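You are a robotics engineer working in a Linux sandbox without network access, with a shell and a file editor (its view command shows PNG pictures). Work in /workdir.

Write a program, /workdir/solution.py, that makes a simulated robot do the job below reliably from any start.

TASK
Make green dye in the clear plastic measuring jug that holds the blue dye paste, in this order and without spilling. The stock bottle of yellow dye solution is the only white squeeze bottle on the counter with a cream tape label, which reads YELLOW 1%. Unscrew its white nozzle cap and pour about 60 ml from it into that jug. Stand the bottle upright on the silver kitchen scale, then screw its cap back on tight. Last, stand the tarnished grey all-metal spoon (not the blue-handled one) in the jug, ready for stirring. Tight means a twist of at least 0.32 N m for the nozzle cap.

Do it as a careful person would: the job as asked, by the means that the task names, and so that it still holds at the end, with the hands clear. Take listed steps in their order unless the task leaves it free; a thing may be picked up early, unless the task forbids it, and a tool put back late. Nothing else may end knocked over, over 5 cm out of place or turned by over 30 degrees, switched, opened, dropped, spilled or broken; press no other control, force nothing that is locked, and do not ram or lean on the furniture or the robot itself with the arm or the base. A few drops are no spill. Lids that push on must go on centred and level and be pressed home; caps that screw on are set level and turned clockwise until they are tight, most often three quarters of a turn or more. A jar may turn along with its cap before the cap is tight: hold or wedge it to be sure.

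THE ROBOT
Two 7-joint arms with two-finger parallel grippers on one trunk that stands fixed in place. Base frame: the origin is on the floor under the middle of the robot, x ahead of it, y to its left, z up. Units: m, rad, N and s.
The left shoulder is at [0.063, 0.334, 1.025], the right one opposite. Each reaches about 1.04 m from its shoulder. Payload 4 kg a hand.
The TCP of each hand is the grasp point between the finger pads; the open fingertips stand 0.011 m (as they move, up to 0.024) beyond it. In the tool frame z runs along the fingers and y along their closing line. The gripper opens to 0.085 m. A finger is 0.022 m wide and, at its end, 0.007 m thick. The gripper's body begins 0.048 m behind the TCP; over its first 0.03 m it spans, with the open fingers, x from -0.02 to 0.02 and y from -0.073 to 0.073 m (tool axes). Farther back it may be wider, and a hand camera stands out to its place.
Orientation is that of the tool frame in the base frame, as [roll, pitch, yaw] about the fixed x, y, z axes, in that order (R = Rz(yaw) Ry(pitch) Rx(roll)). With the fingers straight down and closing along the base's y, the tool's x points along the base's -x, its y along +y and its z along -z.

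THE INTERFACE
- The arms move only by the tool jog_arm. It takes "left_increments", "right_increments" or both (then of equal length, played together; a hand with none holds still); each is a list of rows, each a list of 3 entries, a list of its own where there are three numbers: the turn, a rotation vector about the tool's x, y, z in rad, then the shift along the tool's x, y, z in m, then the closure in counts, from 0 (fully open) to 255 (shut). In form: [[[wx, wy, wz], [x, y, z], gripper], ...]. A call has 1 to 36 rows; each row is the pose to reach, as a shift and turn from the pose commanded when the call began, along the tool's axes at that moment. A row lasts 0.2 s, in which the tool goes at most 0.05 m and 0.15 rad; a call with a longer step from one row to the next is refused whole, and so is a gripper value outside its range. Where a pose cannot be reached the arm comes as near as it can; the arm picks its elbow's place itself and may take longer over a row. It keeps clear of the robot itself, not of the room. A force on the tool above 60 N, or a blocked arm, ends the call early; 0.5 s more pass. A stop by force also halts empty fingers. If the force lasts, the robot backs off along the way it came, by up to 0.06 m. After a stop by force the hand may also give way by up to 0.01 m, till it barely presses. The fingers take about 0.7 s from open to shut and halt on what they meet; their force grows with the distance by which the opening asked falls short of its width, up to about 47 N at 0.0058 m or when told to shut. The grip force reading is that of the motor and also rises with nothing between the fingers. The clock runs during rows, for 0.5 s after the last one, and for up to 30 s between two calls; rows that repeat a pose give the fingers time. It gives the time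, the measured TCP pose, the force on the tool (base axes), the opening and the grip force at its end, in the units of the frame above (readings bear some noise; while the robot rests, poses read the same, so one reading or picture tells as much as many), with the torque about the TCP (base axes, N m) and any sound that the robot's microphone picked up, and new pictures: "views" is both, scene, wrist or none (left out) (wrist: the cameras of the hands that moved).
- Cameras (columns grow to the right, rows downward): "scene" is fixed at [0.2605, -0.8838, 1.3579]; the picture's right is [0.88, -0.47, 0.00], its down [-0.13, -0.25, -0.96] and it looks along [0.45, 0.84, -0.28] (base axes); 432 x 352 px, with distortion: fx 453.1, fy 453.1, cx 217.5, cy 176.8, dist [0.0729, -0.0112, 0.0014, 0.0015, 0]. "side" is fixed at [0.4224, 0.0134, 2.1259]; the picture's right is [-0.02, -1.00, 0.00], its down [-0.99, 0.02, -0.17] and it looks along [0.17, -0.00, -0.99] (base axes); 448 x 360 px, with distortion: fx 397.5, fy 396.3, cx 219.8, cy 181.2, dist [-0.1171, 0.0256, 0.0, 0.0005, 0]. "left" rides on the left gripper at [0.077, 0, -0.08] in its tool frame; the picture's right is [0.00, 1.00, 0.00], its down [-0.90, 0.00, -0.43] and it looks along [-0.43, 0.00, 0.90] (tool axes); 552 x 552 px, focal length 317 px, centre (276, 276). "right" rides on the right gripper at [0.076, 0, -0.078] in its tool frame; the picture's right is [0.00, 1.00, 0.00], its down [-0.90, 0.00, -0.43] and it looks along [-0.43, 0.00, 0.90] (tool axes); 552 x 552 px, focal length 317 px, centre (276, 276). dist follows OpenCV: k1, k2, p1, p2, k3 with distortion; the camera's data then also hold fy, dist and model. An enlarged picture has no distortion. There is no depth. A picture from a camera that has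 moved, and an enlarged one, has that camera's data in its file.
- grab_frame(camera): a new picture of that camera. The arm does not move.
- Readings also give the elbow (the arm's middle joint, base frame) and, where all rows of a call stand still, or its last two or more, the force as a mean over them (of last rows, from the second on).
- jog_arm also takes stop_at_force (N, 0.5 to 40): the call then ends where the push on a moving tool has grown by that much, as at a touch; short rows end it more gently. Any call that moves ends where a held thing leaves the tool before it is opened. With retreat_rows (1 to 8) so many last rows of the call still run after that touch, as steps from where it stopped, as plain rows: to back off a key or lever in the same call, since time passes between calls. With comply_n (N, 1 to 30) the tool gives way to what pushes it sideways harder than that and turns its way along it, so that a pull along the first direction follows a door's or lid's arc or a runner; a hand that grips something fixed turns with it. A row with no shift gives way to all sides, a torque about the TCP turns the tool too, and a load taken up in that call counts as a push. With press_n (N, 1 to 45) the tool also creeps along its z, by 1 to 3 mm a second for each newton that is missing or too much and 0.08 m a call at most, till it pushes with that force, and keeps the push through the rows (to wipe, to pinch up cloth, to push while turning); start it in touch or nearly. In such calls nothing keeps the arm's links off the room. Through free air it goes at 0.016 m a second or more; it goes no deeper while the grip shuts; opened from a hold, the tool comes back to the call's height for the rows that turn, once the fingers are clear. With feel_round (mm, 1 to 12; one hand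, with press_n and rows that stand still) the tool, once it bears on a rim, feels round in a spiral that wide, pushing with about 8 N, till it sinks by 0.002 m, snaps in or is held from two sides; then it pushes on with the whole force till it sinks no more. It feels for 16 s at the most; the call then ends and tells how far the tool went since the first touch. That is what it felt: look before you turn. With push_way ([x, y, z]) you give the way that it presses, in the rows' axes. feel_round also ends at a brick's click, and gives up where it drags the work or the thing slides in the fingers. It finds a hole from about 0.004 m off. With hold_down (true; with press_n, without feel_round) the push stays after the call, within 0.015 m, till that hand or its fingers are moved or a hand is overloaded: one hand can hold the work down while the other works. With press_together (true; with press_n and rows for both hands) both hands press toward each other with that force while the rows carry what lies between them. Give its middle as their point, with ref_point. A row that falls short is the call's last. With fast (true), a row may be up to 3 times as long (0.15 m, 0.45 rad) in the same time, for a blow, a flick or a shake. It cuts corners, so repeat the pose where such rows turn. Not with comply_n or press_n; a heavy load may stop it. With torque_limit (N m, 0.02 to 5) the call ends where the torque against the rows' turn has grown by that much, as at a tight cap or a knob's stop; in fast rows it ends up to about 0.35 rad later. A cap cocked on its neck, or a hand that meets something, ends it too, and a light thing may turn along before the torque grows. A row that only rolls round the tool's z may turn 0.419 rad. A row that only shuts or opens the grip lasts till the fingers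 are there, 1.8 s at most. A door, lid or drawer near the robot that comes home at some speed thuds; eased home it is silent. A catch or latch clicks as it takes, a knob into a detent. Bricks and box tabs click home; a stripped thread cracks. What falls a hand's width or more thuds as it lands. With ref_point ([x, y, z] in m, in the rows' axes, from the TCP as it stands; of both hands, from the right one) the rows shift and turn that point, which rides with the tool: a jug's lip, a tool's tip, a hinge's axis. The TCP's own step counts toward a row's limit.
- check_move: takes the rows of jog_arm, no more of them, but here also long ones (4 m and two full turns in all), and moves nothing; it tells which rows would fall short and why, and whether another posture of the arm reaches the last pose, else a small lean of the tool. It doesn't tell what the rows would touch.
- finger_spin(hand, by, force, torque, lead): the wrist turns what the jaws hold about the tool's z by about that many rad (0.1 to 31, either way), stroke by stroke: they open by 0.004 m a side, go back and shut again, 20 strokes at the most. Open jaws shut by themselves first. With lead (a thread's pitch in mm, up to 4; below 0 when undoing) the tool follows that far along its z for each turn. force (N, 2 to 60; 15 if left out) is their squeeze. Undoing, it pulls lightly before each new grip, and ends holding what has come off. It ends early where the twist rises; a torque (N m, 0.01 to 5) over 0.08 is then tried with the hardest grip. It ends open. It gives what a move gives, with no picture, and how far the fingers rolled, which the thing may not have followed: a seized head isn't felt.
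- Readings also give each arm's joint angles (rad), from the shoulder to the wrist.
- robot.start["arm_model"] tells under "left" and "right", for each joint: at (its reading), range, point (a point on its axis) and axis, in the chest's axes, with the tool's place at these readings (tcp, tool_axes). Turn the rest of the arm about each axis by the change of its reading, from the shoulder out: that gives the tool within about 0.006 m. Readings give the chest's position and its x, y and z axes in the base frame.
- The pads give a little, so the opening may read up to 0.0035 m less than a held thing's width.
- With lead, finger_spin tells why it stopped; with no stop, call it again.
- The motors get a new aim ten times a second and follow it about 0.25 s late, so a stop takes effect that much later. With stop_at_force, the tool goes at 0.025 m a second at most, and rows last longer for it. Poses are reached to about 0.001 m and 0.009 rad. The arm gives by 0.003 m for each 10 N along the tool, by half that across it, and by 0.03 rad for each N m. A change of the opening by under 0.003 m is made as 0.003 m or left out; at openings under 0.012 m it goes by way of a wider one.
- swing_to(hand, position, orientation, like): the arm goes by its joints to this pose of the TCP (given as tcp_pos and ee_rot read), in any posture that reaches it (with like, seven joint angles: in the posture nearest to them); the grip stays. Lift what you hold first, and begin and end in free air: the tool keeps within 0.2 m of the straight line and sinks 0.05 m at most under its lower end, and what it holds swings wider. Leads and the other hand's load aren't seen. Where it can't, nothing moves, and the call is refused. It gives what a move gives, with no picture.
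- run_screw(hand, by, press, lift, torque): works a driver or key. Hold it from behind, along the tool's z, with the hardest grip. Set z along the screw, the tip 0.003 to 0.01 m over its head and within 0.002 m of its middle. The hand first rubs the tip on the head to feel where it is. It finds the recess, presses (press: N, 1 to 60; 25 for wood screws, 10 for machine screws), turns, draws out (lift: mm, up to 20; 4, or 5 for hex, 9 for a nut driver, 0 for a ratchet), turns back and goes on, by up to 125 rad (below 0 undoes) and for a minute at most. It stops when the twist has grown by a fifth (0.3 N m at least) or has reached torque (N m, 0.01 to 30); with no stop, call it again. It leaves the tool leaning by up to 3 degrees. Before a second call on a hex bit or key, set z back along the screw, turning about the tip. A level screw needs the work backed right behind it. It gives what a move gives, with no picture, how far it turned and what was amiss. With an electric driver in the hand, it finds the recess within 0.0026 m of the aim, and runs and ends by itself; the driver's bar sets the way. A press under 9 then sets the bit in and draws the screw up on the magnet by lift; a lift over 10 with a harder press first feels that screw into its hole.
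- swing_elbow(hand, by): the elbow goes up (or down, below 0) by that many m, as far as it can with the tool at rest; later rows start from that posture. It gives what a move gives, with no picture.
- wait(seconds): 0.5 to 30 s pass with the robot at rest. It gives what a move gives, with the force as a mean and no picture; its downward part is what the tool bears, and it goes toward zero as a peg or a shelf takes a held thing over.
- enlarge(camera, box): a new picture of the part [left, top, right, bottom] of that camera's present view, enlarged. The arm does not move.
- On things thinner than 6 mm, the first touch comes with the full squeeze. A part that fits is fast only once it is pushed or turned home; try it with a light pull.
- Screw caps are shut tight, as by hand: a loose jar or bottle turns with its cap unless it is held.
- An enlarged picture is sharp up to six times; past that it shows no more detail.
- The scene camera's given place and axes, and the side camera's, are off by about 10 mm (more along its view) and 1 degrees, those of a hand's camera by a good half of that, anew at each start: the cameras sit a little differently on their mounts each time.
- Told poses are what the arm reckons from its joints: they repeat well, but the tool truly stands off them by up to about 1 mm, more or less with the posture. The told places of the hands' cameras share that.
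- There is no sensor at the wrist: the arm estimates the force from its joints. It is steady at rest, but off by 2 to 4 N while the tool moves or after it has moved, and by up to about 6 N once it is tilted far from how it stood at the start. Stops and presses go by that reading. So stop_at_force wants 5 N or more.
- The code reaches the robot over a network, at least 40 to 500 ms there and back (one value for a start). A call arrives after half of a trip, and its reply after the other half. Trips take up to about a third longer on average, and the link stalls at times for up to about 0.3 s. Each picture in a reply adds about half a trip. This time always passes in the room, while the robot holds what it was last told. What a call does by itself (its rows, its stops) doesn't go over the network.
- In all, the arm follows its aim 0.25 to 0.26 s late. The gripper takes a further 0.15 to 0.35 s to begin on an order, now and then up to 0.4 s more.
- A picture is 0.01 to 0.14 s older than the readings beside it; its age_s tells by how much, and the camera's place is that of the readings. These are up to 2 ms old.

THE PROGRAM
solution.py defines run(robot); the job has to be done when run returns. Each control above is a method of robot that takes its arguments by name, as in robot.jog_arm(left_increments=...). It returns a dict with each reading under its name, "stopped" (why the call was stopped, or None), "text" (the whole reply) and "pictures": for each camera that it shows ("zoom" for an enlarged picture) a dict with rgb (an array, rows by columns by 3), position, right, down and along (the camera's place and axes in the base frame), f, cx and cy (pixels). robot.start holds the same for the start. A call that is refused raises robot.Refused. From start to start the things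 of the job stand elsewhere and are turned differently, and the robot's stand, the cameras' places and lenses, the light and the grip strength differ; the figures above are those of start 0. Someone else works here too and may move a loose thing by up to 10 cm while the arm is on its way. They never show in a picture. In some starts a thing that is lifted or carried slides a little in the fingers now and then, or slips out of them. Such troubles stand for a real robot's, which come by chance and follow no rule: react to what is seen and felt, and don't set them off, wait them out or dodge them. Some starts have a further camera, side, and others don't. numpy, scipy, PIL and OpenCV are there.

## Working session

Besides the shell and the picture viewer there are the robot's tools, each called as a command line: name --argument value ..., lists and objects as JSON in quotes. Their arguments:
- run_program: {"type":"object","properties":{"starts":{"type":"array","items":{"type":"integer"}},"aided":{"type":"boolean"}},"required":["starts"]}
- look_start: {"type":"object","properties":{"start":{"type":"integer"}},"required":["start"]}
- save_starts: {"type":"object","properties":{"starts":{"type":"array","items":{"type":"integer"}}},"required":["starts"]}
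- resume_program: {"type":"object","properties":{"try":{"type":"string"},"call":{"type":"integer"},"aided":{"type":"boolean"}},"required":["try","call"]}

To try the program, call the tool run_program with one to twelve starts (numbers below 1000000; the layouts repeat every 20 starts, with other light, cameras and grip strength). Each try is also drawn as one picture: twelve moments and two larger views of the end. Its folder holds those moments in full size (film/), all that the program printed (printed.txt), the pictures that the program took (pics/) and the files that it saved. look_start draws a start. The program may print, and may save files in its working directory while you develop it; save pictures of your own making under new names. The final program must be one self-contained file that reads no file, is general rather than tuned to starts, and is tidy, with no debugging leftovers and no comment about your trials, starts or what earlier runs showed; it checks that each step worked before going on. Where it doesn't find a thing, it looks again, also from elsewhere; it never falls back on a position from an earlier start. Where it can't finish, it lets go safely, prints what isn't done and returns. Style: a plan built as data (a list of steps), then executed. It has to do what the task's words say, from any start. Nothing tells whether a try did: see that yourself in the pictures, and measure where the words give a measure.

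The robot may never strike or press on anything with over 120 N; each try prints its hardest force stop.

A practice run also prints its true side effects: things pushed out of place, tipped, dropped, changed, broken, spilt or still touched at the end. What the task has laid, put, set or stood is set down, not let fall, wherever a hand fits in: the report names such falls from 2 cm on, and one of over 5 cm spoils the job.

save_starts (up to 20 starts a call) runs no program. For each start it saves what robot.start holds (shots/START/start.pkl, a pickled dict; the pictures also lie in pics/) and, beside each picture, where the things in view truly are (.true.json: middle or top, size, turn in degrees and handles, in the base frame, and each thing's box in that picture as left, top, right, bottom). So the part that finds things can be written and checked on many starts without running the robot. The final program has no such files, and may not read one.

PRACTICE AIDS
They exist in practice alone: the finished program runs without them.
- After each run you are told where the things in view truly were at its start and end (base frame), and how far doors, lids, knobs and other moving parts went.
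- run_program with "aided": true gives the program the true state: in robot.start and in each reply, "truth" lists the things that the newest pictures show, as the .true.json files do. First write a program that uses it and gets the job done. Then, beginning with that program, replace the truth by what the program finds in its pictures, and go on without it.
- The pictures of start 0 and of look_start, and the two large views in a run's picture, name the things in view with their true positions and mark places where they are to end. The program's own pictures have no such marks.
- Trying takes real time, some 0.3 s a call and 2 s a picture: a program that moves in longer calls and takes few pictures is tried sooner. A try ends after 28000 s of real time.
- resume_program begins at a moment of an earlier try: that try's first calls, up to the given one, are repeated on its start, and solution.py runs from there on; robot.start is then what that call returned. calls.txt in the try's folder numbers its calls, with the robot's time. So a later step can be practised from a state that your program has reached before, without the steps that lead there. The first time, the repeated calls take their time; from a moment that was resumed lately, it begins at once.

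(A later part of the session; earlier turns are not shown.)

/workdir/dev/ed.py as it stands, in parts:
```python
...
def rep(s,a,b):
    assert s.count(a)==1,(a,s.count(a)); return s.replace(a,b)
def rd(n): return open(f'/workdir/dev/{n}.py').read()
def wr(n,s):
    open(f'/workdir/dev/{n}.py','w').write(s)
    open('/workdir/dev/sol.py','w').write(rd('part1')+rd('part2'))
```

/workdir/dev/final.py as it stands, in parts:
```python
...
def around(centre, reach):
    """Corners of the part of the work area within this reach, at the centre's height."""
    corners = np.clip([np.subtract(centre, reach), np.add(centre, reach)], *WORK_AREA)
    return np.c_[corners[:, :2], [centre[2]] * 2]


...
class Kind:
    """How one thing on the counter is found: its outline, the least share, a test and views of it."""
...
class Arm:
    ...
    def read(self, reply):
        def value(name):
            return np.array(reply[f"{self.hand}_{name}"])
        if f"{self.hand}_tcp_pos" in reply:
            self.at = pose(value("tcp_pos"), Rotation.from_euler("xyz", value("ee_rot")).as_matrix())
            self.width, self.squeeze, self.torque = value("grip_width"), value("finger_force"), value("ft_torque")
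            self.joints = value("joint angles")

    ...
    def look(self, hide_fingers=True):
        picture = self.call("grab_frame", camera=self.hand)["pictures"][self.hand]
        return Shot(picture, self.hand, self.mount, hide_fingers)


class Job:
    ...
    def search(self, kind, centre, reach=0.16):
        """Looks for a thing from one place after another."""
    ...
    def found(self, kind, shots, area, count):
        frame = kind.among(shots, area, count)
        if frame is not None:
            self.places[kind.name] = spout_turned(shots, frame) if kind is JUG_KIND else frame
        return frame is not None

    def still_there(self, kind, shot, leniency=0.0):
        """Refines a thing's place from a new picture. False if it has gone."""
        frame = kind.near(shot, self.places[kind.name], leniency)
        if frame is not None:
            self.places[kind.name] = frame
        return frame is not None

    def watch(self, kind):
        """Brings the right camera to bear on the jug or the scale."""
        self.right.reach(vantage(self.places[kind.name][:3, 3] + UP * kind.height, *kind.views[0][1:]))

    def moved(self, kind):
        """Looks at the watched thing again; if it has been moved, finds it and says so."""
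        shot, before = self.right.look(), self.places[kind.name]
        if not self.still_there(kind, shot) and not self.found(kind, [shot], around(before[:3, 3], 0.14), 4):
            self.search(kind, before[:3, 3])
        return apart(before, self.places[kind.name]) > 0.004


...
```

```bash
cd /workdir/dev; grep -n "_KIND = " -A4 part1.py; grep -n "class Kind" -A75 part1.py; cat mock.py; cat ed.py; cat build.py
```

```text
486:BOTTLE_KIND = Kind("bottle", STANDING_BOTTLE, round_things, 0.5, is_stock_bottle, 0.06, BOTTLE_VIEWS)
487:OPEN_BOTTLE_KIND = Kind("bottle", OPEN_BOTTLE, round_things, 0.5, is_stock_bottle, 0.06, BOTTLE_VIEWS)
488:JUG_KIND = Kind("jug", JUG, round_things, 0.45, is_paste_jug, 0.05,
489-                [("right", 55, 45, 0.42), ("right", 30, 55, 0.42), ("right", 70, 50, 0.46)])
490:SCALE_KIND = Kind("scale", SCALE, flat_things, 0.55, is_scale, 0.02,
491-                  [("right", 30, 55, 0.42), ("right", 5, 60, 0.40), ("right", 50, 55, 0.44)])
492:SPOON_KIND = Kind("spoon", SPOON, flat_things, 0.5, is_grey_spoon, 0.0,
493-                  [("left", 0, 70, 0.40), ("left", -35, 68, 0.40), ("left", 35, 68, 0.40)])
494-
495-
496-def spout_turned(shots, jug):
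459:class Kind:
460-    """How one thing on the counter is found: its outline, the least share, a test and views of it."""
461-
462-    def __init__(self, name, outline, search, least, test, height, views):
463-        self.name, self.outline, self.search, self.least, self.test = name, outline, search, least, test
464-        self.height, self.views = height, views
465-
466-    def among(self, shots, area, count, least=0.0):
467-        """The best of the likely places that passes the test, or None."""
468-        for frame, part in sorted(self.search(shots, self.outline, area, count), key=lambda pair: -pair[1]):
469-            if part >= max(least, self.least) and self.test(shots, frame):
470-                return frame
471-        return None
472-
473-    def near(self, shot, before, leniency):
474-        """The thing's refined frame; None if it has gone from there, or if it fits better somewhere nearby."""
475-        yaw = 0.04 if self.search is flat_things else 0.0
476-        frame, part = fit([shot], self.outline, before, [0.003, 0.003, 0, 0, 0, yaw], 4.0)
477-        report(f"  {self.name} near {frame[:2, 3].round(4)} {part:.2f}")
478-        if part < self.least - leniency or apart(frame, before) > 0.015:
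479-            return None
480-        rival = self.among([shot], around(before[:3, 3], 0.14), 4, part + 0.08)
481-        return frame if rival is None or apart(rival, frame) < 0.008 else None
482-
483-
484-# views are hand, azimuth, dip and distance
485-BOTTLE_VIEWS = [("left", -30, 45, 0.42), ("left", -85, 48, 0.42), ("right", 70, 48, 0.42), ("right", 10, 45, 0.42)]
486-BOTTLE_KIND = Kind("bottle", STANDING_BOTTLE, round_things, 0.5, is_stock_bottle, 0.06, BOTTLE_VIEWS)
487-OPEN_BOTTLE_KIND = Kind("bottle", OPEN_BOTTLE, round_things, 0.5, is_stock_bottle, 0.06, BOTTLE_VIEWS)
488-JUG_KIND = Kind("jug", JUG, round_things, 0.45, is_paste_jug, 0.05,
489-                [("right", 55, 45, 0.42), ("right", 30, 55, 0.42), ("right", 70, 50, 0.46)])
490-SCALE_KIND = Kind("scale", SCALE, flat_things, 0.55, is_scale, 0.02,
491-                  [("right", 30, 55, 0.42), ("right", 5, 60, 0.40), ("right", 50, 55, 0.44)])
492-SPOON_KIND = Kind("spoon", SPOON, flat_things, 0.5, is_grey_spoon, 0.0,
493-                  [("left", 0, 70, 0.40), ("left", -35, 68, 0.40), ("left", 35, 68, 0.40)])
494-
495-
496-def spout_turned(shots, jug):
497-    """The jug's frame with x toward its spout."""
498-    frames = pose(jug[:3, 3]) @ poses([[0, 0, 0, 0, 0, yaw] for yaw in np.radians(np.arange(0, 360, 3))])
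499-    return frames[np.argmax(support(shots, SPOUT, frames, 1.0))]
500-
501-
502-def with_marks(shot, bottle):
503-    """The held bottle's outline, with the clearest edges that this picture shows on its label and its neck."""
504-    grey = cv2.GaussianBlur(shot.rgb.mean(2), (0, 0), 0.8)
505-    slopes = np.dstack([cv2.Sobel(grey, -1, dx, 1 - dx) / 8 for dx in (1, 0)])
506-    angles = bearing(place(np.linalg.inv(bottle), shot.pose[:3, 3])) + np.radians(np.arange(-54, 55, 6))
507-    marks = []
508-    for low, high, least, count in ((LABEL_SPAN[0] - 0.004, LABEL_SPAN[1] + 0.004, 8, 30), (0.136, 0.1625, 1.5, 80)):
509-        angle, z = np.meshgrid(angles, np.arange(low, high, 0.0002))
510-        radius = np.interp(z, [0.1385, 0.1423, 0.1458, 0.150], [BOTTLE_RADIUS, 0.024, 0.018, NECK_RADIUS])
511-        points = np.dstack([radius * np.cos(angle), radius * np.sin(angle), z])
512-        slope = lookup(slopes, shot.project(place(bottle, points)))
513-        steep = abs(slope[..., 1])
514-        crests = zip(*np.nonzero((steep >= cv2.dilate(steep, np.ones((7, 1)))) & (steep > least)))
515-        marks += [(points[cell], np.array([-slope[cell][1], slope[cell][0], 0]) @ shot.pose[:3, :3].T @ bottle[:3, :3])
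516-                  for cell in sorted(crests, key=lambda cell: -steep[cell])[:count]]
517-    marks = np.float32(marks).reshape(-1, 2, 3).swapaxes(0, 1)
518-    return lambda eyes: [np.hstack([own, np.tile(more, (len(eyes), 1, 1))])
519-                         for own, more in zip(HELD_BOTTLE(eyes), marks)]
520-
521-
522-def fit_at(shots, outline, start, point, spread, blur):
523-    """Like fit, for a thing that turns about this point of it."""
524-    frame, part = fit(shots, moved_by(outline, -point), start @ pose(point), spread, blur, 0.003)
525-    return frame @ pose(-point), part
526-
527-
528-def bottle_between_fingers(shot, outline, expected, unslid):
529-    """The bottle as the left camera sees it, also where it has slid down and swung; None if unclear."""
530-    grip = UP * GRIP_HEIGHT
531-    starts = [unslid @ turned(pose(-UP * slide), [0, -min(6 * slide, 0.1), 0], grip)
532-              for slide in (0, 0.005, 0.010, 0.015, 0.020, 0.027, 0.035)]
533-    fits = [fit_at([shot], outline, start, grip, [0.002, 0.001, 0.002, 0.008, 0.03, 0.03], 3.0)
534-            for start in [expected, *starts]]
"""kinematic mock: exercises the program's logic, with injected faults"""
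import sys,pickle,json,importlib; sys.path.insert(0,'/workdir/dev')
import numpy as np
S=importlib.import_module(sys.argv[1] if len(sys.argv)>1 else 'sol')
from scipy.spatial.transform import Rotation
class Refused(Exception): pass
class Mock:
    Refused=Refused
    def __init__(s,n,fault=None):
        s.start=pickle.load(open(f'/workdir/shots/{n}/start.pkl','rb')); s.fault=fault; s.n=0
        s.T={h:S.pose(s.start[h+'_tcp_pos'],Rotation.from_euler('xyz',s.start[h+'_ee_rot']).as_matrix()) for h in('left','right')}
        s.g={'left':0,'right':0}; s.w={'left':.085,'right':.085}; s.f={'left':0,'right':0}; s.turn=0
        t={x['name']:x for x in json.load(open(f'/workdir/shots/{n}/pics/000_scene.true.json'))['things']}; P=lambda p:np.r_[p[:2],.9]
        s.places={'bottle':S.pose(P(t['dye stock bottle']['centre'])),'jug':S.upright(P(t['mixing jug']['top']),np.radians(-149)),'scale':S.pose(P(t['kitchen scale pan']['top'])),'spoon':S.upright(P(t['tarnished spoon']['centre']),np.radians(t['tarnished spoon']['yaw']))}
    def reply(s,stopped=None):
        s.n+=1; r={'stopped':stopped}
        if s.fault and s.fault(s): s.fault=None
        for h,T in s.T.items(): r.update({h+'_tcp_pos':T[:3,3],h+'_ee_rot':S.roll_pitch_yaw(T),h+'_grip_width':s.w[h],h+'_finger_force':s.f[h],h+'_ft_torque':[0,0,0],h+'_joint angles':S.WRIST_DOWN})
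        return r
    def jog_arm(s,views=None,torque_limit=None,stop_at_force=None,**k):
        (key,rows),=k.items(); h=key.split('_')[0]; assert 1<=len(rows)<=36
        T0=prev=s.T[h]
        for w,p,g in rows:
            T=T0@S.pose(p,S.turn(w)); assert S.apart(T,prev)<=.05 and np.linalg.norm(S.turn_between(prev,T))<=.15,(S.apart(T,prev),S.turn_between(prev,T))
            if torque_limit: s.turn-=S.turn_between(prev,T)[2]
            prev=s.T[h]=T
            if torque_limit and s.turn>np.radians(400): return s.reply('torque')
            if stop_at_force and T[2,3]<1.0035 and T[0,3]>.6 and T[1,3]<-.28: return s.reply('force')
        if g!=s.g[h]:
            s.g[h]=g; s.f[h]=40*(g==255); s.w[h]=.085*(1-g/255) if g<255 else .038 if h=='right' else .017 if T[2,2]<-.9 else .05
        return s.reply()
    def swing_to(s,hand,position,orientation,like):
        s.T[hand]=S.pose(position,Rotation.from_euler('xyz',orientation).as_matrix()); return s.reply()
    def wait(s,seconds): return s.reply()
class FS:
    pose=np.eye(4)
S.Arm.look=lambda self,hide_fingers=True:FS()
S.fit=lambda shots,o,start,*a:(start,.9)
S.share=lambda *a:.9
S.with_marks=lambda *a:None
S.calibrate=lambda shots:({'left':np.eye(4),'right':np.eye(4)},100)
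S.spout_turned=lambda shots,f:f
S.Kind.among=lambda self,*a:R.places[self.name]
S.cap_gap=lambda *a:GAP[0]
S.seen_volume=lambda shot,b,lo,hi:150 if lo==100 else 90
S.report=lambda t:None
GAP=[0.0]; cur=['']; out=[]
def pr(t): cur[0]=t; out.append(t)
S.print=pr
def slip(step,hand,cond,w=0.0,f=1):
    def fault(s):
        if cur[0].startswith(step) and s.g[hand]==255 and cond(s.T[hand]): s.w[hand]=w; s.f[hand]=f; return True
    return fault
def fail(step,after):
    c=[0]
    def fault(s):
        c[0]+=cur[0].startswith(step)
        if c[0]>after: s.fault=None; raise Refused('test')
    return fault
cases={'plain':None,'bottle out':slip('pour','left',lambda T:T[2,3]>1.05),'bottle neck':slip('pour','left',lambda T:abs(T[2,1])>.5,.034,40),
 'cap':slip('unscrew','right',lambda T:T[2,3]>1.12),'cap2':slip('screw','right',lambda T:T[2,3]<1.1),'spoon':slip('pick','left',lambda T:T[2,3]>1.0),'spoon2':slip('stand the spoon','left',lambda T:True)}
for st,n in (('find',3),('take hold',4),('unscrew',6),('pour',8),('stand the bottle',4),('screw',2),('screw',12),('stand the spoon',4)): cases[f'fail {st} {n}']=fail(st,n)
for name,f in cases.items():
    R=Mock(3,f); out.clear(); S.run(R)
    print(name,R.n,'|',' / '.join(o[:22] for o in out if name!='plain' and (o.startswith(('stopped','while','not','done','set the','look for')))) ,{h:T[:3,3].round(2).tolist() for h,T in R.T.items()},R.g)
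def sub(s,a,b,new):
    i=s.index(a); j=s.index(b,i); return s[:i]+new+s[j:]
def rep(s,a,b):
    assert s.count(a)==1,(a,s.count(a)); return s.replace(a,b)
def rd(n): return open(f'/workdir/dev/{n}.py').read()
def wr(n,s):
    open(f'/workdir/dev/{n}.py','w').write(s)
    open('/workdir/dev/sol.py','w').write(rd('part1')+rd('part2'))
"""sol.py -> final.py without the dev reports"""
import re,ast,builtins
from ed import rep
s=open('/workdir/dev/sol.py').read()
s=rep(s,'''def report(text):
    print(text)

''','')
s=''.join(l for l in s.splitlines(True) if not re.match(r'\s*report\(',l))
s=rep(s,'except self.robot.Refused as refusal:','except self.robot.Refused:')
s=rep(s,'seen, part = fit_at([shot], HELD_BOTTLE, at_height(left.thing(), height), UP * GRIP_HEIGHT,\n                        [',
        'seen, _ = fit_at([shot], HELD_BOTTLE, at_height(left.thing(), height), UP * GRIP_HEIGHT,\n                     [') if 'seen, part = fit_at([shot], HELD_BOTTLE' in s else s
s=rep(s,'    frame, part = fit([left.look(hide_fingers=False), job.right.look()], SPOON, spoon_in_jug(job, 0.004, radians(38)),\n                      [',
        '    _, part = fit([left.look(hide_fingers=False), job.right.look()], SPOON, spoon_in_jug(job, 0.004, radians(38)),\n                  [')
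s=re.sub(r'\n{4,}','\n\n\n',s)
assert 'report' not in s
open('/workdir/dev/final.py','w').write(s)
tree=ast.parse(s)
for i,l in enumerate(s.splitlines(),1):
    if len(l)>120 or l!=l.rstrip(): print('line',i,len(l))
loads=[n.id for n in ast.walk(tree) if isinstance(n,ast.Name) and isinstance(n.ctx,ast.Load)]
attrs=[n.attr for n in ast.walk(tree) if isinstance(n,ast.Attribute) and isinstance(n.ctx,ast.Load)]
for n in tree.body:
    names=[n.name] if isinstance(n,(ast.FunctionDef,ast.ClassDef)) else [x.id for x in ast.walk(n) if isinstance(x,ast.Name) and isinstance(x.ctx,ast.Store)] if isinstance(n,ast.Assign) else []
    for x in names:
        if x not in loads and x!='run': print('unused global',x)
for f in ast.walk(tree):
    if isinstance(f,ast.FunctionDef):
        st={x.id for x in ast.walk(f) if isinstance(x,ast.Name) and isinstance(x.ctx,ast.Store)}|{a.arg for a in f.args.args}
        ld={x.id for x in ast.walk(f) if isinstance(x,ast.Name) and isinstance(x.ctx,ast.Load)}
        for x in st-ld-{'_','self'}: print('unused local',f.name,x)
        if f.name not in loads+attrs+['run','__init__']: print('unused def',f.name)
for x in {n.attr for n in ast.walk(tree) if isinstance(n,ast.Attribute) and isinstance(n.ctx,ast.Store)}-set(attrs): print('unused attr',x)
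print(len(s.splitlines()),'lines')
```

```bash
cd /workdir/dev; cat ../runs/023_start54/lines.txt | sed -n 1,200p | grep -v "bottle fits" | sed -n 20,70p
```

```text
 63   182  held cap [ 1.3  0.1 -2.7] [-2.2  0.8  0. ] 0.84
 64   184  pull lifts the left hand by 0.0
 66   187  standing bottle 0.71
 66   187  held bottle [ 1.   0.4 -1.3] [ 0.5 -1.5  0. ]
 66   187 == stale jug
 66   187  INJECT 3 jug [0.09  0.033 0.   ]
 66   187 == pour 60 ml into the jug
 69   192  held bottle [ 0.8  0.  -1.3] [ 0.4 -1.5  0.1]
 71   197  held bottle [ 1.   1.  -0.6] [ 0.4 -1.3  0.2]
 73   200  jug near [0.6755 0.0079] 0.13
 73   200  jug at [ 0.5991 -0.0216] -144
 75   201  held bottle [ 1.2  0.5 -1.4] [ 0.5 -1.3  0.2]
 77   204  held bottle [ 1.1  0.4 -1.2] [ 0.5 -1.4  0.2]
 80   209  held bottle [ 0.9  0.5 -1.1] [ 0.5 -1.5  0.1]
 80   209  level [(142.0, 0.046)] noise 0.0007
 82   214  held bottle [ 0.8  0.2 -0.7] [ 0.3 -1.4  0.6]
 83   214  jug near [ 0.6002 -0.0208] 0.67
 85   224  tilt 87.50 reached 87.71
 88   233  held bottle [ 1.2  0.5 -1.4] [ 0.5 -1.6  0. ]
 88   233  level [(76.0, 0.049)] noise 0.0005
 88   233 == the bottle held 142 ml and now holds 76 ml
 88   233  full 142.0 now 76.0 poured 66.0 lag 2.02
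 88   233 == stale scale
 88   233  INJECT 3 scale [0.017 0.049 0.   ]
 88   233 == stand the bottle on the scale
 90   236  scale near [ 0.6971 -0.3242] 0.21
 96   252  scale at [ 0.6973 -0.3496] 0
 96   252  approach -40.0 merit 0.030
 98   255  held bottle [ 0.8  0.9 -1.4] [ 0.4 -1.5 -0. ]
100   261  held bottle [ 1.3  0.  -1.1] [ 0.4 -1.7 -0. ]
101   261  scale near [ 0.6975 -0.3501] 0.52
103   266  scale at [ 0.6973 -0.35  ] 0
105   269  held bottle [ 1.3 -0.4 -1.4] [ 0.3 -1.7 -0.1]
107   274  left stopped: stopped in row 8 (left hand): the force on the tool changed by as much as was asked; the commanded pose now lies on the row's line, as far along as the tool got
107   274  touched True at -0.3 mm
110   278  stands [ 0.6899 -0.3485  0.9162] lean 1.5
113   282  standing bottle 0.74
113   282  held bottle [-2.9 -0.7 -1.5] [-0.2 -1.2 -0. ]
113   282 == screw its cap on tight
116   286  held cap [ 0.5  0.7 -1.5] [ 1.5 -0.5  0. ] 0.89
116   286  neck [-0.   0.9 -0. ] 0.77
118   291  miss [-0.1 -0.   0. ] held up [ 0.2 -0.1  3.2]
120   293  cap gap 4.8 0.90
120   293  held up [ 1.1 -0.2  3.5]
121   296  turned 95 twist 0.04 slack 0.24
126   308  turned 191 twist -0.05 slack 0.23
131   319  turned 287 twist 0.09 slack 0.20
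136   330  turned 383 twist 0.14 slack 0.14
141   343  right stopped: stopped in row 22 (right hand): the torque grew by the amount asked; the commanded pose is now the measured one
141   343  turned 445 twist -0.07 slack 0.12
142   344  right stopped: stopped in row 4 (right hand): the torque grew by the amount asked; the commanded pose is now the measured one
```

```bash
cd /workdir/dev; cat > /tmp/e.py <<'EOF'
from ed import *
s=rd('part2')
s=rep(s,'''        """Looks at the watched thing again; if it has been moved, finds it and says so."""
        shot, before = self.right.look(), self.places[kind.name]
        if not self.still_there(kind, shot) and not self.found(kind, [shot], around(before[:3, 3], 0.14), 4):
            self.search(kind, before[:3, 3])
''','''        """Looks at the watched thing again; if it has been moved, finds it, watches it there and says so."""
        shot, before = self.right.look(), self.places[kind.name]
        if not self.still_there(kind, shot):
            if not self.found(kind, [shot], around(before[:3, 3], 0.14), 4):
                self.search(kind, before[:3, 3])
            self.watch(kind)
''')
wr('part2',s)
m=open('mock.py').read()
m=rep(m,"S.Kind.among=lambda self,*a:R.places[self.name]","S.Kind.among=lambda self,*a:R.places[self.name] if len(a)<4 else None")
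open('mock.py','w').write(m)
EOF
PYTHONPATH=. python /tmp/e.py; python build.py; python mock.py final | cut -c1-260; ls ../runs/023_start54
```

```text
unused local is_scale shots
1443 lines
plain 117 |  {'left': [0.48, 0.1, 1.18], 'right': [0.4, -0.25, 1.18]} {'left': 0, 'right': 0}
bottle out 127 | stopped: the bottle ha / set the bottle down / done, with about 60 ml {'left': [0.48, 0.1, 1.18], 'right': [0.4, -0.25, 1.18]} {'left': 0, 'right': 0}
bottle neck 135 | stopped: the bottle ha / set the bottle down / done, with about 60 ml {'left': [0.48, 0.1, 1.18], 'right': [0.4, -0.25, 1.18]} {'left': 0, 'right': 0}
cap 126 | stopped: the cap has s / look for the cap / done, with about 60 ml {'left': [0.48, 0.1, 1.18], 'right': [0.4, -0.25, 1.18]} {'left': 0, 'right': 0}
cap2 130 | stopped: the cap has s / look for the cap / done, with about 60 ml {'left': [0.48, 0.1, 1.18], 'right': [0.4, -0.25, 1.18]} {'left': 0, 'right': 0}
spoon 128 | stopped: the spoon has / look for the spoon / done, with about 60 ml {'left': [0.48, 0.1, 1.18], 'right': [0.4, -0.25, 1.18]} {'left': 0, 'right': 0}
spoon2 129 | stopped: the spoon has / look for the spoon / done, with about 60 ml {'left': [0.48, 0.1, 1.18], 'right': [0.4, -0.25, 1.18]} {'left': 0, 'right': 0}
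fail find 3 119 | done, with about 60 ml {'left': [0.48, 0.1, 1.18], 'right': [0.4, -0.25, 1.18]} {'left': 0, 'right': 0}
fail take hold 4 21 | stopped: test / not done: take hold of {'left': [0.48, 0.1, 1.18], 'right': [0.45, -0.47, 1.18]} {'left': 0, 'right': 0}
fail unscrew 6 32 | stopped: test / not done: unscrew its  {'left': [0.48, 0.1, 1.18], 'right': [0.48, -0.25, 1.18]} {'left': 0, 'right': 0}
fail pour 8 69 | stopped: test / not done: pour 60 ml i {'left': [0.42, 0.35, 1.25], 'right': [0.48, -0.35, 1.18]} {'left': 0, 'right': 0}
fail stand the bottle 4 76 | stopped: test / not done: stand the bo {'left': [0.42, 0.35, 1.25], 'right': [0.48, -0.35, 1.18]} {'left': 0, 'right': 0}
fail screw 2 79 | stopped: test / not done: screw its ca {'left': [0.42, 0.35, 1.25], 'right': [0.48, -0.25, 1.18]} {'left': 0, 'right': 0}
fail screw 12 86 | stopped: test / not done: screw its ca {'left': [0.48, 0.1, 1.18], 'right': [0.48, -0.31, 1.2]} {'left': 0, 'right': 0}
fail stand the spoon 4 121 | stopped: test / not done: stand the sp {'left': [0.4, 0.38, 1.18], 'right': [0.4, -0.25, 1.18]} {'left': 0, 'right': 0}
calls.txt
film
film.png
lines.txt
log.pkl
pics
printed.txt
solution.py
```

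```bash
cd /workdir/dev; cp final.py /workdir/solution.py; cp final.py final_v24.py; cp part1.py part1_v24.py; cp part2.py part2_v24.py; sed -n 1,460p final.py
```

```text
"""Make green dye: uncap the yellow stock, pour 60 ml into the jug, recap the bottle on the scale,
and stand the grey spoon in the jug.

The left hand holds, pours and places the bottle and fetches the spoon; the right hand works the cap.
Everything is found by fitting outlines to the edges in the hand cameras' pictures.
"""
import math
from math import radians

import cv2
import numpy as np
from scipy.spatial.transform import Rotation

UP = np.array([0.0, 0.0, 1.0])
COUNTER = 0.90                                  # height of the work top
WORK_AREA = np.array([[0.46, -0.62, COUNTER], [0.98, 0.70, COUNTER]])       # corners of the part that is searched
CAMERA_IN_TOOL = np.array([0.077, 0.0, -0.08])

BOTTLE_RADIUS = 0.0253
NECK_RADIUS, NECK_TOP = 0.0162, 0.1615
LABEL_SPAN = (0.062, 0.090)
GRIP_HEIGHT = 0.086
CAP_RADIUS, CAP_HEIGHT, CAP_SEAT = 0.019, 0.0135, 0.164     # the seat is the height of its top when tight
JUG_RADIUS, JUG_HEIGHT = 0.0552, 0.111
SCALE_HEIGHT = 0.018


class Trouble(Exception):
    """A step cannot be finished."""


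class Slipped(Trouble):
    """A thing has left the fingers, or has slid too far in them."""

    def __init__(self, thing):
        super().__init__(f"the {thing} has slipped")
        self.thing = thing


# ---------------------------------------------------------------- geometry

def pose(position, rotation=np.eye(3)):
    frame = np.eye(4)
    frame[:3, :3], frame[:3, 3] = rotation, position
    return frame


def poses(rows):
    """Frames for rows of a shift and a rotation vector."""
    rows = np.reshape(rows, (-1, 6))
    frames = np.tile(np.eye(4), (len(rows), 1, 1))
    frames[:, :3, 3], frames[:, :3, :3] = rows[:, :3], Rotation.from_rotvec(rows[:, 3:]).as_matrix()
    return frames


def turn(vector):
    return Rotation.from_rotvec(vector).as_matrix()


def turn_between(a, b):
    """Rotation vector, in the base axes, that takes frame a's axes to frame b's."""
    return Rotation.from_matrix(b[:3, :3] @ a[:3, :3].T).as_rotvec()


def roll_pitch_yaw(frame):
    yaw = math.atan2(frame[1, 0], frame[0, 0])
    rest = turn(-UP * yaw) @ frame[:3, :3]
    return [math.atan2(-rest[1, 2], rest[1, 1]), math.atan2(-rest[2, 0], rest[0, 0]), yaw]


def shifted(frame, shift):
    return pose(frame[:3, 3] + shift, frame[:3, :3])


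def at_height(frame, height):
    return shifted(frame, UP * (height - frame[2, 3]))


def backed(frame, distance):
    return shifted(frame, -frame[:3, 2] * distance)


def drawn_in(frame):
    """The frame moved to high over the counter's front edge."""
    x, y, z = frame[:3, 3]
    return pose([min(x, 0.48), y, max(z, COUNTER + 0.28)], frame[:3, :3])


def turned(frame, vector, about):
    return pose(about + turn(vector) @ (frame[:3, 3] - about), turn(vector) @ frame[:3, :3])


def place(frame, point):
    return np.asarray(point) @ frame[:3, :3].T + frame[:3, 3]


def heading(azimuth):
    return np.array([math.cos(azimuth), math.sin(azimuth), 0.0])


def bearing(vector):
    return math.atan2(vector[1], vector[0])


def aim(azimuth, dip, roll=0.0):
    """Tool axes with z at this azimuth and dip, the camera on top before the roll."""
    z = heading(azimuth) * math.cos(dip) - UP * math.sin(dip)
    x = heading(azimuth) * math.sin(dip) + UP * math.cos(dip)
    return np.column_stack([x, np.cross(z, x), z]) @ turn(UP * roll)


def lean(frame):
    return math.acos(min(1.0, frame[2, 2]))


def apart(a, b):
    return float(np.linalg.norm(a[:3, 3] - b[:3, 3]))


def vantage(target, azimuth, dip, distance, roll=0.0):
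    """Tool pose whose camera sees the target clear of the fingers (angles in degrees)."""
    sight = aim(radians(azimuth), radians(dip), radians(roll))
    axes = sight @ turn([0, radians(13), 0])
    return pose(np.asarray(target) - distance * sight[:, 2] - axes @ CAMERA_IN_TOOL, axes)


# ---------------------------------------------------------------- pictures

def lookup(image, uv):
    flat = np.asarray(uv, np.float32).reshape(-1, 2)
    padded = np.resize(flat, (-(-len(flat) // 1024), 1024, 2))
    values = cv2.remap(image, padded, None, cv2.INTER_LINEAR)
    return values.reshape(-1, image.shape[2])[:len(flat)].reshape(*np.shape(uv)[:-1], -1)


def edge_field(image, free):
    """Contrast-normalised edges as doubled-angle vectors, with the mask as a third layer."""
    smooth = cv2.GaussianBlur(image, (0, 0), 0.8)
    gx, gy = (cv2.Sobel(smooth, -1, dx, 1 - dx) / 8 for dx in (1, 0))
    energy = (gx * gx + gy * gy).mean(2)
    grain = 3 * float(np.median(energy[free > 0.5])) if free.max() > 0.5 else 0.0
    weight = free / (cv2.GaussianBlur(energy, (0, 0), 3) + grain + 0.5)
    return np.dstack([(gx * gx - gy * gy).mean(2) * weight, 2 * (gx * gy).mean(2) * weight, free])


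class Shot:
    """A picture from a hand camera, with the camera's pose."""

    def __init__(self, picture, hand, mount, hide_fingers=True):
        self.hand = hand
        self.rgb = np.asarray(picture["rgb"], np.float32)
        self.focal = picture["f"]
        self.centre = np.array([picture["cx"], picture["cy"]]) - 0.5
        axes = np.column_stack([picture["right"], picture["down"], picture["along"]])
        self.told = pose(picture["position"], Rotation.from_matrix(axes).as_matrix())
        self.pose = self.told @ mount
        rows, columns = np.indices(self.rgb.shape[:2])
        across, down = (columns - self.centre[0]) / self.focal, (rows - self.centre[1]) / self.focal
        fingers = (down > 0.70) | ((down > 0.12) & (abs(across) > 0.26))
        self.free = np.float32(~fingers if hide_fingers else np.ones_like(fingers))
        self.fields = {}

    def project(self, points):
        local = (points - self.pose[:3, 3]) @ self.pose[:3, :3]
        return local[..., :2] / np.maximum(local[..., 2:], 1e-3) * self.focal + self.centre

    def colours(self, points):
        """Red, green, blue and whether the point is in view."""
        return lookup(np.dstack([self.rgb, self.free]), self.project(points))

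    def edges(self, blur):
        if 0 not in self.fields:
            self.fields[0] = edge_field(self.rgb, self.free)
        if blur not in self.fields:
            self.fields[blur] = cv2.GaussianBlur(self.fields[0], (0, 0), blur)
        return self.fields[blur]


def matched_rays(shots):
    """Rays to features that two pictures share: both pictures' numbers and both rays."""
    found = []
    for shot in shots:
        grey = cv2.cvtColor(np.uint8(shot.rgb), cv2.COLOR_RGB2GRAY)
        sift = cv2.SIFT_create(1500, contrastThreshold=0.02, enable_precise_upscale=True)
        points, looks = sift.detectAndCompute(grey, np.uint8(shot.free))
        if len(points) < 2:
            raise Trouble(f"the {shot.hand} camera shows nothing")
        rays = np.c_[(cv2.KeyPoint_convert(points) - shot.centre) / shot.focal, np.ones(len(points))]
        found.append((rays / np.linalg.norm(rays, axis=1)[:, None], np.sqrt(looks / looks.sum(1)[:, None])))
    pairs = []
    for i, (rays_i, looks_i) in enumerate(found):
        for j, (rays_j, looks_j) in enumerate(found[:i]):
            unlike = 1 - looks_i @ looks_j.T
            best, rows = np.argsort(unlike, axis=1)[:, :2], np.arange(len(unlike))
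            sure = unlike[rows, best[:, 0]] < 0.64 * unlike[rows, best[:, 1]]
            sure &= unlike.argmin(0)[best[:, 0]] == rows
            pairs.append(np.c_[np.tile([i, j], (sure.sum(), 1)), rays_i[sure], rays_j[best[sure, 0]]])
    return np.vstack(pairs)


def ray_misses(cameras, pairs):
    """By what angle each pair of rays misses, and how far from either camera they meet."""
    first, second = cameras[pairs[:, 0].astype(int)], cameras[pairs[:, 1].astype(int)]
    a = np.einsum("nij,nj->ni", first[:, :3, :3], pairs[:, 2:5])
    b = np.einsum("nij,nj->ni", second[:, :3, :3], pairs[:, 5:8])
    base, normal = second[:, :3, 3] - first[:, :3, 3], np.cross(a, b)
    sine = np.linalg.norm(normal, axis=1) + 1e-9
    ranges = np.array([(np.cross(base, ray) * normal).sum(1) / sine ** 2 for ray in (b, a)])
    return (normal * base).sum(1) / sine / np.hypot(*ranges), ranges


def calibrate(shots):
    """How each hand camera truly sits on its mount, from features seen from several poses."""
    told = np.array([shot.told for shot in shots])
    side = np.array([shot.hand == "right" for shot in shots], int)
    pairs = matched_rays(shots)
    miss, ranges = ray_misses(told, pairs)
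    pairs = pairs[(abs(miss) < 0.04) & (ranges.min(0) > 0.15) & (ranges.max(0) < 2)]
    spread = np.r_[np.tile([0.006] * 3 + [0.008] * 3, 2), np.tile([0.0006] * 3 + [0.0015] * 3, len(shots))]

    def cameras(x):
        frames = poses(x * spread)
        return told @ frames[2:] @ frames[side]

    def misses(x):
        return ray_misses(cameras(x), pairs)[0]

    x = np.zeros(len(spread))
    for tolerance in (0.01, 0.005, 0.003, 0.002, 0.0015, 0.0015, 0.0015, 0.0015):
        miss = misses(x)
        slope = np.array([(misses(x + 1e-3 * unit) - miss) / 1e-3 for unit in np.eye(len(x))]).T
        weight = (tolerance / (tolerance ** 2 + miss ** 2)) ** 2
        x -= np.linalg.solve(slope.T @ (slope * weight[:, None]) + np.eye(len(x)), slope.T @ (weight * miss) + x)
    for shot, camera in zip(shots, cameras(x)):
        shot.pose = camera
    return dict(zip(("left", "right"), poses(x * spread))), int((abs(misses(x)) < 0.003).sum())


# ---------------------------------------------------------------- outlines

def lathed(sides=(), rings=()):
    """Outline of a round thing. Sides are (r, z) to (r, z) with a count; rings are r, z, two angles
    from the line to the eye, and a count. The outline maps eyes to edge points and directions."""
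    rows = [[r0 + (r1 - r0) * t, z0 + (z1 - z0) * t, 0, side, r1 - r0, z1 - z0, 0]
            for (r0, z0), (r1, z1), count in sides for t in (np.arange(count) + 0.5) / count for side in (-1, 1)]
    rows += [[r, z, radians(first + (last - first) * t), 0, 0, 0, 1]
             for r, z, first, last, count in rings for t in (np.arange(count) + 0.5) / count]
    r, z, angle, side, outward, upward, around = np.float32(rows).T
    flare = outward / (upward + around)

    def outline(eyes):
        reach = np.hypot(eyes[:, :1], eyes[:, 1:2]) + 1e-6
        grazing = (r + flare * (eyes[:, 2:] - z)) / reach
        at = np.arctan2(eyes[:, 1:2], eyes[:, :1]) + angle + side * np.arccos(np.clip(grazing, -1, 1))
        cos, sin = np.cos(at), np.sin(at)
        ways = np.stack([outward * cos - around * sin, outward * sin + around * cos, upward + 0 * at], -1)
        shows = (side == 0) | (abs(grazing) < 0.8)      # a cone seen from above has no sides
        return np.stack([r * cos, r * sin, z + 0 * at], -1), ways * shows[..., None]
    return outline


def drawn(*loops, step=0.005):
    """Outline made of closed loops of (x, y, z) corners."""
    points, ways = [], []
    for loop in loops:
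        for a, b in zip(loop, np.roll(loop, -1, 0)):
            count = max(1, round(np.linalg.norm(b - a) / step))
            points += [a + (b - a) * (k + 0.5) / count for k in range(count)]
            ways += [b - a] * count
    return lambda eyes: (np.float32([points]), np.float32([ways]))


def moved_by(outline, shift):
    def shifted_outline(eyes):
        points, ways = outline(eyes - np.float32(shift))
        return points + np.float32(shift), ways
    return shifted_outline


def rounded(x, y, z, half_x, half_y, corner):
    return np.array([[x + math.copysign(half_x - corner, math.cos(q + 0.8)) + corner * math.cos(q + a),
                      y + math.copysign(half_y - corner, math.sin(q + 0.8)) + corner * math.sin(q + a), z]
                     for q in np.arange(4) * math.pi / 2 for a in np.linspace(0, math.pi / 2, 4)])


def mirrored(half):
    half = np.array(half) / 1000
    return np.vstack([half, half[::-1] * [1, -1, 1]])


STANDING_BOTTLE = lathed(
    sides=[((BOTTLE_RADIUS, 0.005), (BOTTLE_RADIUS, 0.137), 14), ((CAP_RADIUS, 0.152), (CAP_RADIUS, 0.163), 2),
           ((0.0046, 0.166), (0.0022, 0.184), 3)],
    rings=[(0.0248, 0.001, -75, 75, 10), (0.0186, CAP_SEAT, -180, 180, 14)])
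HELD_BOTTLE = lathed(
    sides=[((BOTTLE_RADIUS, 0.020), (BOTTLE_RADIUS, 0.060), 5), ((BOTTLE_RADIUS, 0.100), (BOTTLE_RADIUS, 0.137), 12),
           ((BOTTLE_RADIUS, 0.1385), (0.0240, 0.1423), 3), ((0.0240, 0.1423), (0.0180, 0.1458), 4),
           ((NECK_RADIUS, 0.151), (NECK_RADIUS, 0.161), 4)],
    rings=[(NECK_RADIUS, NECK_TOP, -75, 75, 10), (NECK_RADIUS, NECK_TOP, 105, 255, 10), (0.0177, 0.1484, -75, 75, 8)])
OPEN_BOTTLE = lathed(
    sides=[((BOTTLE_RADIUS, 0.005), (BOTTLE_RADIUS, 0.137), 14), ((NECK_RADIUS, 0.151), (NECK_RADIUS, 0.161), 2)],
    rings=[(0.0248, 0.001, -75, 75, 10), (0.0155, NECK_TOP, -180, 180, 12)])
OPEN_NECK = lathed(rings=[(0.0145, NECK_TOP, -110, 110, 24), (BOTTLE_RADIUS, 0.139, -180, 180, 36)])
CAP_FROM_SIDE = lathed(
    sides=[((CAP_RADIUS, -0.012), (CAP_RADIUS, -0.0015), 8), ((0.0046, 0.002), (0.0030, 0.013), 5)],
    rings=[(0.0184, -CAP_HEIGHT, -70, 70, 10), (0.0180, 0.0, -70, 70, 10)])
CAP_FROM_ABOVE = lathed(
    rings=[(0.0188, -0.002, -180, 180, 40), (0.0047, 0.0015, -180, 180, 12), (0.0022, 0.021, -180, 180, 12)])
JUG = lathed(rings=[(JUG_RADIUS - 0.0014, JUG_HEIGHT, -180, 180, 30), (JUG_RADIUS + 0.0014, JUG_HEIGHT, -174, 186, 30),
                    (0.0395, 0.004, -180, 180, 30)])
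SPOUT = drawn(np.array([[0.0463, -0.030, JUG_HEIGHT], [0.066, 0, JUG_HEIGHT], [0.0463, 0.030, JUG_HEIGHT],
                        [0.0635, 0, JUG_HEIGHT]]), step=0.004)
SCALE = drawn(rounded(-0.018, 0, SCALE_HEIGHT, 0.1095, 0.084, 0.018),          # plate, about the pan's middle
              rounded(-0.103, 0, SCALE_HEIGHT, 0.012, 0.030, 0.0005)[::4],     # display
              rounded(-0.104, -0.055, SCALE_HEIGHT, 0.0096, 0.0096, 0.0095), step=0.008)
SPOON_SIDE = [(-94, 6, 1), (-83, 9, 2), (-35, 6.2, 6), (12, 4, 8), (26, 4.4, 6), (35, 8, 3), (41, 14.5, 2),
              (50, 18.3, 2), (61, 19.5, 2), (72, 18, 2), (82, 14, 2), (89, 8.5, 2), (93, 2.5, 2)]    # mm
SPOON, SPOON_BOWL = drawn(mirrored(SPOON_SIDE)), drawn(mirrored(SPOON_SIDE[5:]))


def edge_hits(shot, outline, frames, blur):
    """For each frame and outline point: how well an edge lies along it, and whether it is in view."""
    camera = np.float32(np.linalg.inv(frames) @ shot.pose)
    points, ways = outline(camera[:, :3, 3])
    points, ways = (points - camera[:, None, :3, 3]) @ camera[:, :3, :3], ways @ camera[:, :3, :3]
    flat = points[..., :2] / np.maximum(points[..., 2:], 1e-3)
    tx, ty = np.moveaxis(ways[..., :2] - flat * ways[..., 2:], -1, 0)
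    field = lookup(shot.edges(blur), flat * np.float32(shot.focal) + np.float32(shot.centre))
    hits = (field[..., 0] * (ty * ty - tx * tx) - field[..., 1] * 2 * tx * ty) / (tx * tx + ty * ty + 1e-12)
    return hits, field[..., 2]


def support(shots, outline, frames, blur):
    total = seen = 0
    for shot in shots:
        hits, in_view = edge_hits(shot, outline, frames, blur)
        total, seen = total + hits.mean(1), seen + in_view.mean(1)
    return total / (np.maximum(seen, 0.7) + 0.1 * (len(shots) - 1))


def share(shots, outline, frame):
    """The share of the outline that lies on edges."""
    hits, in_view = np.hstack([np.array(edge_hits(shot, outline, frame[None], 1.0))[:, 0] for shot in shots])
    return float((hits > 0.6).sum() / max(in_view.sum(), 0.7 * len(hits) / len(shots)))


def fit(shots, outline, start, spread, blur=3.0, stiffness=0.0):
    """Best frame near the start, and its share. The spread is the doubt in shift and turn along
    the start's axes; the stiffness keeps what the pictures leave open at the start."""
    random = np.random.default_rng(0)
    spread = np.array(spread, float)
    mean, root = np.zeros(6), np.eye(6)
    count = 100 * np.count_nonzero(spread)
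    for width in np.round(np.r_[np.geomspace(blur, 0.8, 7), [0.8] * 5] * 2) / 2:
        tries = (mean + random.standard_normal((count, 6)) @ root.T) * (spread > 0)
        worth = support(shots, outline, start @ poses(tries * spread), width) - stiffness * (tries ** 2).sum(1)
        best = tries[np.argsort(-worth)[:count // 8]]
        root = np.linalg.cholesky((best - mean).T @ (best - mean) / len(best) * 1.3 + 1e-6 * np.eye(6))
        mean = best.mean(0)
    frame = start @ poses(mean * spread)[0]
    return frame, share(shots, outline, frame)


def around(centre, reach):
    """Corners of the part of the work area within this reach, at the centre's height."""
    corners = np.clip([np.subtract(centre, reach), np.add(centre, reach)], *WORK_AREA)
    return np.c_[corners[:, :2], [centre[2]] * 2]


def level_grid(area, step):
    x, y = np.meshgrid(np.arange(*area[:, 0], step), np.arange(*area[:, 1], step))
    return np.dstack([x, y, np.full_like(x, area[0, 2])])


def peaks(worth, reach, count):
    top = worth >= cv2.dilate(np.float32(worth), np.ones((reach, reach)))
    return sorted(zip(*np.nonzero(top)), key=lambda cell: -worth[cell])[:count]


def round_things(shots, outline, area, count):
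    """Likely places of an upright round thing, each with its share of edges."""
    grid = level_grid(area, 0.005)
    worth = np.float32([support(shots, outline, poses(np.c_[rows.reshape(-1, 3), 0 * rows.reshape(-1, 3)]), 2.5)
                        for rows in grid])
    return [fit(shots, outline, pose(grid[cell]), [0.004, 0.004, 0, 0, 0, 0], 2.5) for cell in peaks(worth, 7, count)]


def flat_things(shots, outline, area, count, step=0.002):
    """Likely poses of a flat thing, from the pictures laid onto its plane."""
    (points,), (ways,) = outline(None)
    grid = level_grid(area + [[-0.13, -0.13, points[:, 2].mean()], [0.13, 0.13, 0]], step)
    views = [shot.colours(grid) for shot in shots]
    field = sum(edge_field(view[..., :3], cv2.erode(np.floor(view[..., 3] + 0.01), np.ones((5, 5)))) for view in views)
    field = cv2.GaussianBlur(field[..., :2] / np.maximum(field[..., 2:], 1), (0, 0), 1.2)
    half = int(np.linalg.norm(points, axis=1).max() / step) + 2
    yaws, worth = np.radians(np.arange(0, 360, 4)), []
    for yaw in yaws:
        columns, rows = np.rint(points @ turn(UP * yaw).T / step).astype(int).T[:2] + half
        angle = 2 * (np.arctan2(ways[:, 1], ways[:, 0]) + yaw)
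        kernel = np.zeros((2, 2 * half + 1, 2 * half + 1), np.float32)
        kernel[:, rows, columns] = -np.cos(angle), -np.sin(angle)
        worth.append(sum(cv2.filter2D(field[..., k], -1, kernel[k], borderType=cv2.BORDER_CONSTANT) for k in (0, 1)))
    best = yaws[np.argmax(worth, axis=0)]
    starts = [pose([*grid[cell][:2], COUNTER], turn(UP * best[cell])) for cell in peaks(np.max(worth, 0), 9, count)]
    return [fit(shots, outline, start, [0.003, 0.003, 0, 0, 0, 0.04], 2.0) for start in starts]


# ---------------------------------------------------------------- telling things apart

def blueness(shots, points):
    """How much bluer than red and green these points look at their bluest, as a log ratio."""
    best = -1.0
    for shot in shots:
        seen = shot.colours(points)
        seen = seen[seen[:, 3] > 0.99]
        if len(seen) > len(points) / 2:
            best = max(best, float(np.median(np.log((seen[:, 2] + 8) / (seen[:, :2].mean(1) + 8)))))
    return best


def label_width(shots, bottle):
    """The widest arc of cream tape, in degrees, that any picture shows on this bottle."""
    widest = 0
    for shot in shots:
        angles = bearing(shot.pose[:3, 3] - bottle[:3, 3]) + np.radians(np.arange(-70, 71, 5))
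        ring = bottle[:3, 3] + 0.0245 * np.c_[np.cos(angles), np.sin(angles), 0 * angles]
        yellow, clear = [], True
        for low, high in ((0.030, 0.052), (LABEL_SPAN[0] + 0.003, LABEL_SPAN[1] - 0.003), (0.100, 0.122)):
            seen = shot.colours(ring + np.linspace(low, high, 9)[:, None, None] * UP)
            yellow.append(np.median(np.log((seen[..., :2].mean(-1) + 8) / (seen[..., 2] + 8)), axis=0))
            clear &= seen[..., 3].min(0) > 0.99
        widest = max(widest, 5 * int((clear & (yellow[1] - np.maximum(yellow[0], yellow[2]) > 0.1)).sum()))
    return widest


def is_stock_bottle(shots, frame):
    return label_width(shots, frame) >= 15


def is_paste_jug(shots, frame):
    """Its bottom is far darker than the counter around it."""
    ring = np.array([heading(angle) for angle in np.arange(24) * math.pi / 12])
    for shot in shots:
        inside, outside = (shot.colours(frame[:3, 3] + radius * ring + 0.004 * UP) for radius in (0.022, 0.075))
        if inside[:, 3].min() > 0.99 and np.median(inside[:, 1]) < 0.7 * np.percentile(outside[:, 1], 75):
            return True
    return False


def is_scale(shots, frame):
    return abs(bearing(frame[:3, 0])) < math.pi / 2      # its display faces the user


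def is_grey_spoon(shots, frame):
    handle = place(frame, np.linspace([-0.085, 0, 0.004], [0, 0, 0.006], 12))
    return share(shots, SPOON_BOWL, frame) > 0.4 and blueness(shots, handle) < 0.3


class Kind:
    """How one thing on the counter is found: its outline, the least share, a test and views of it."""
```

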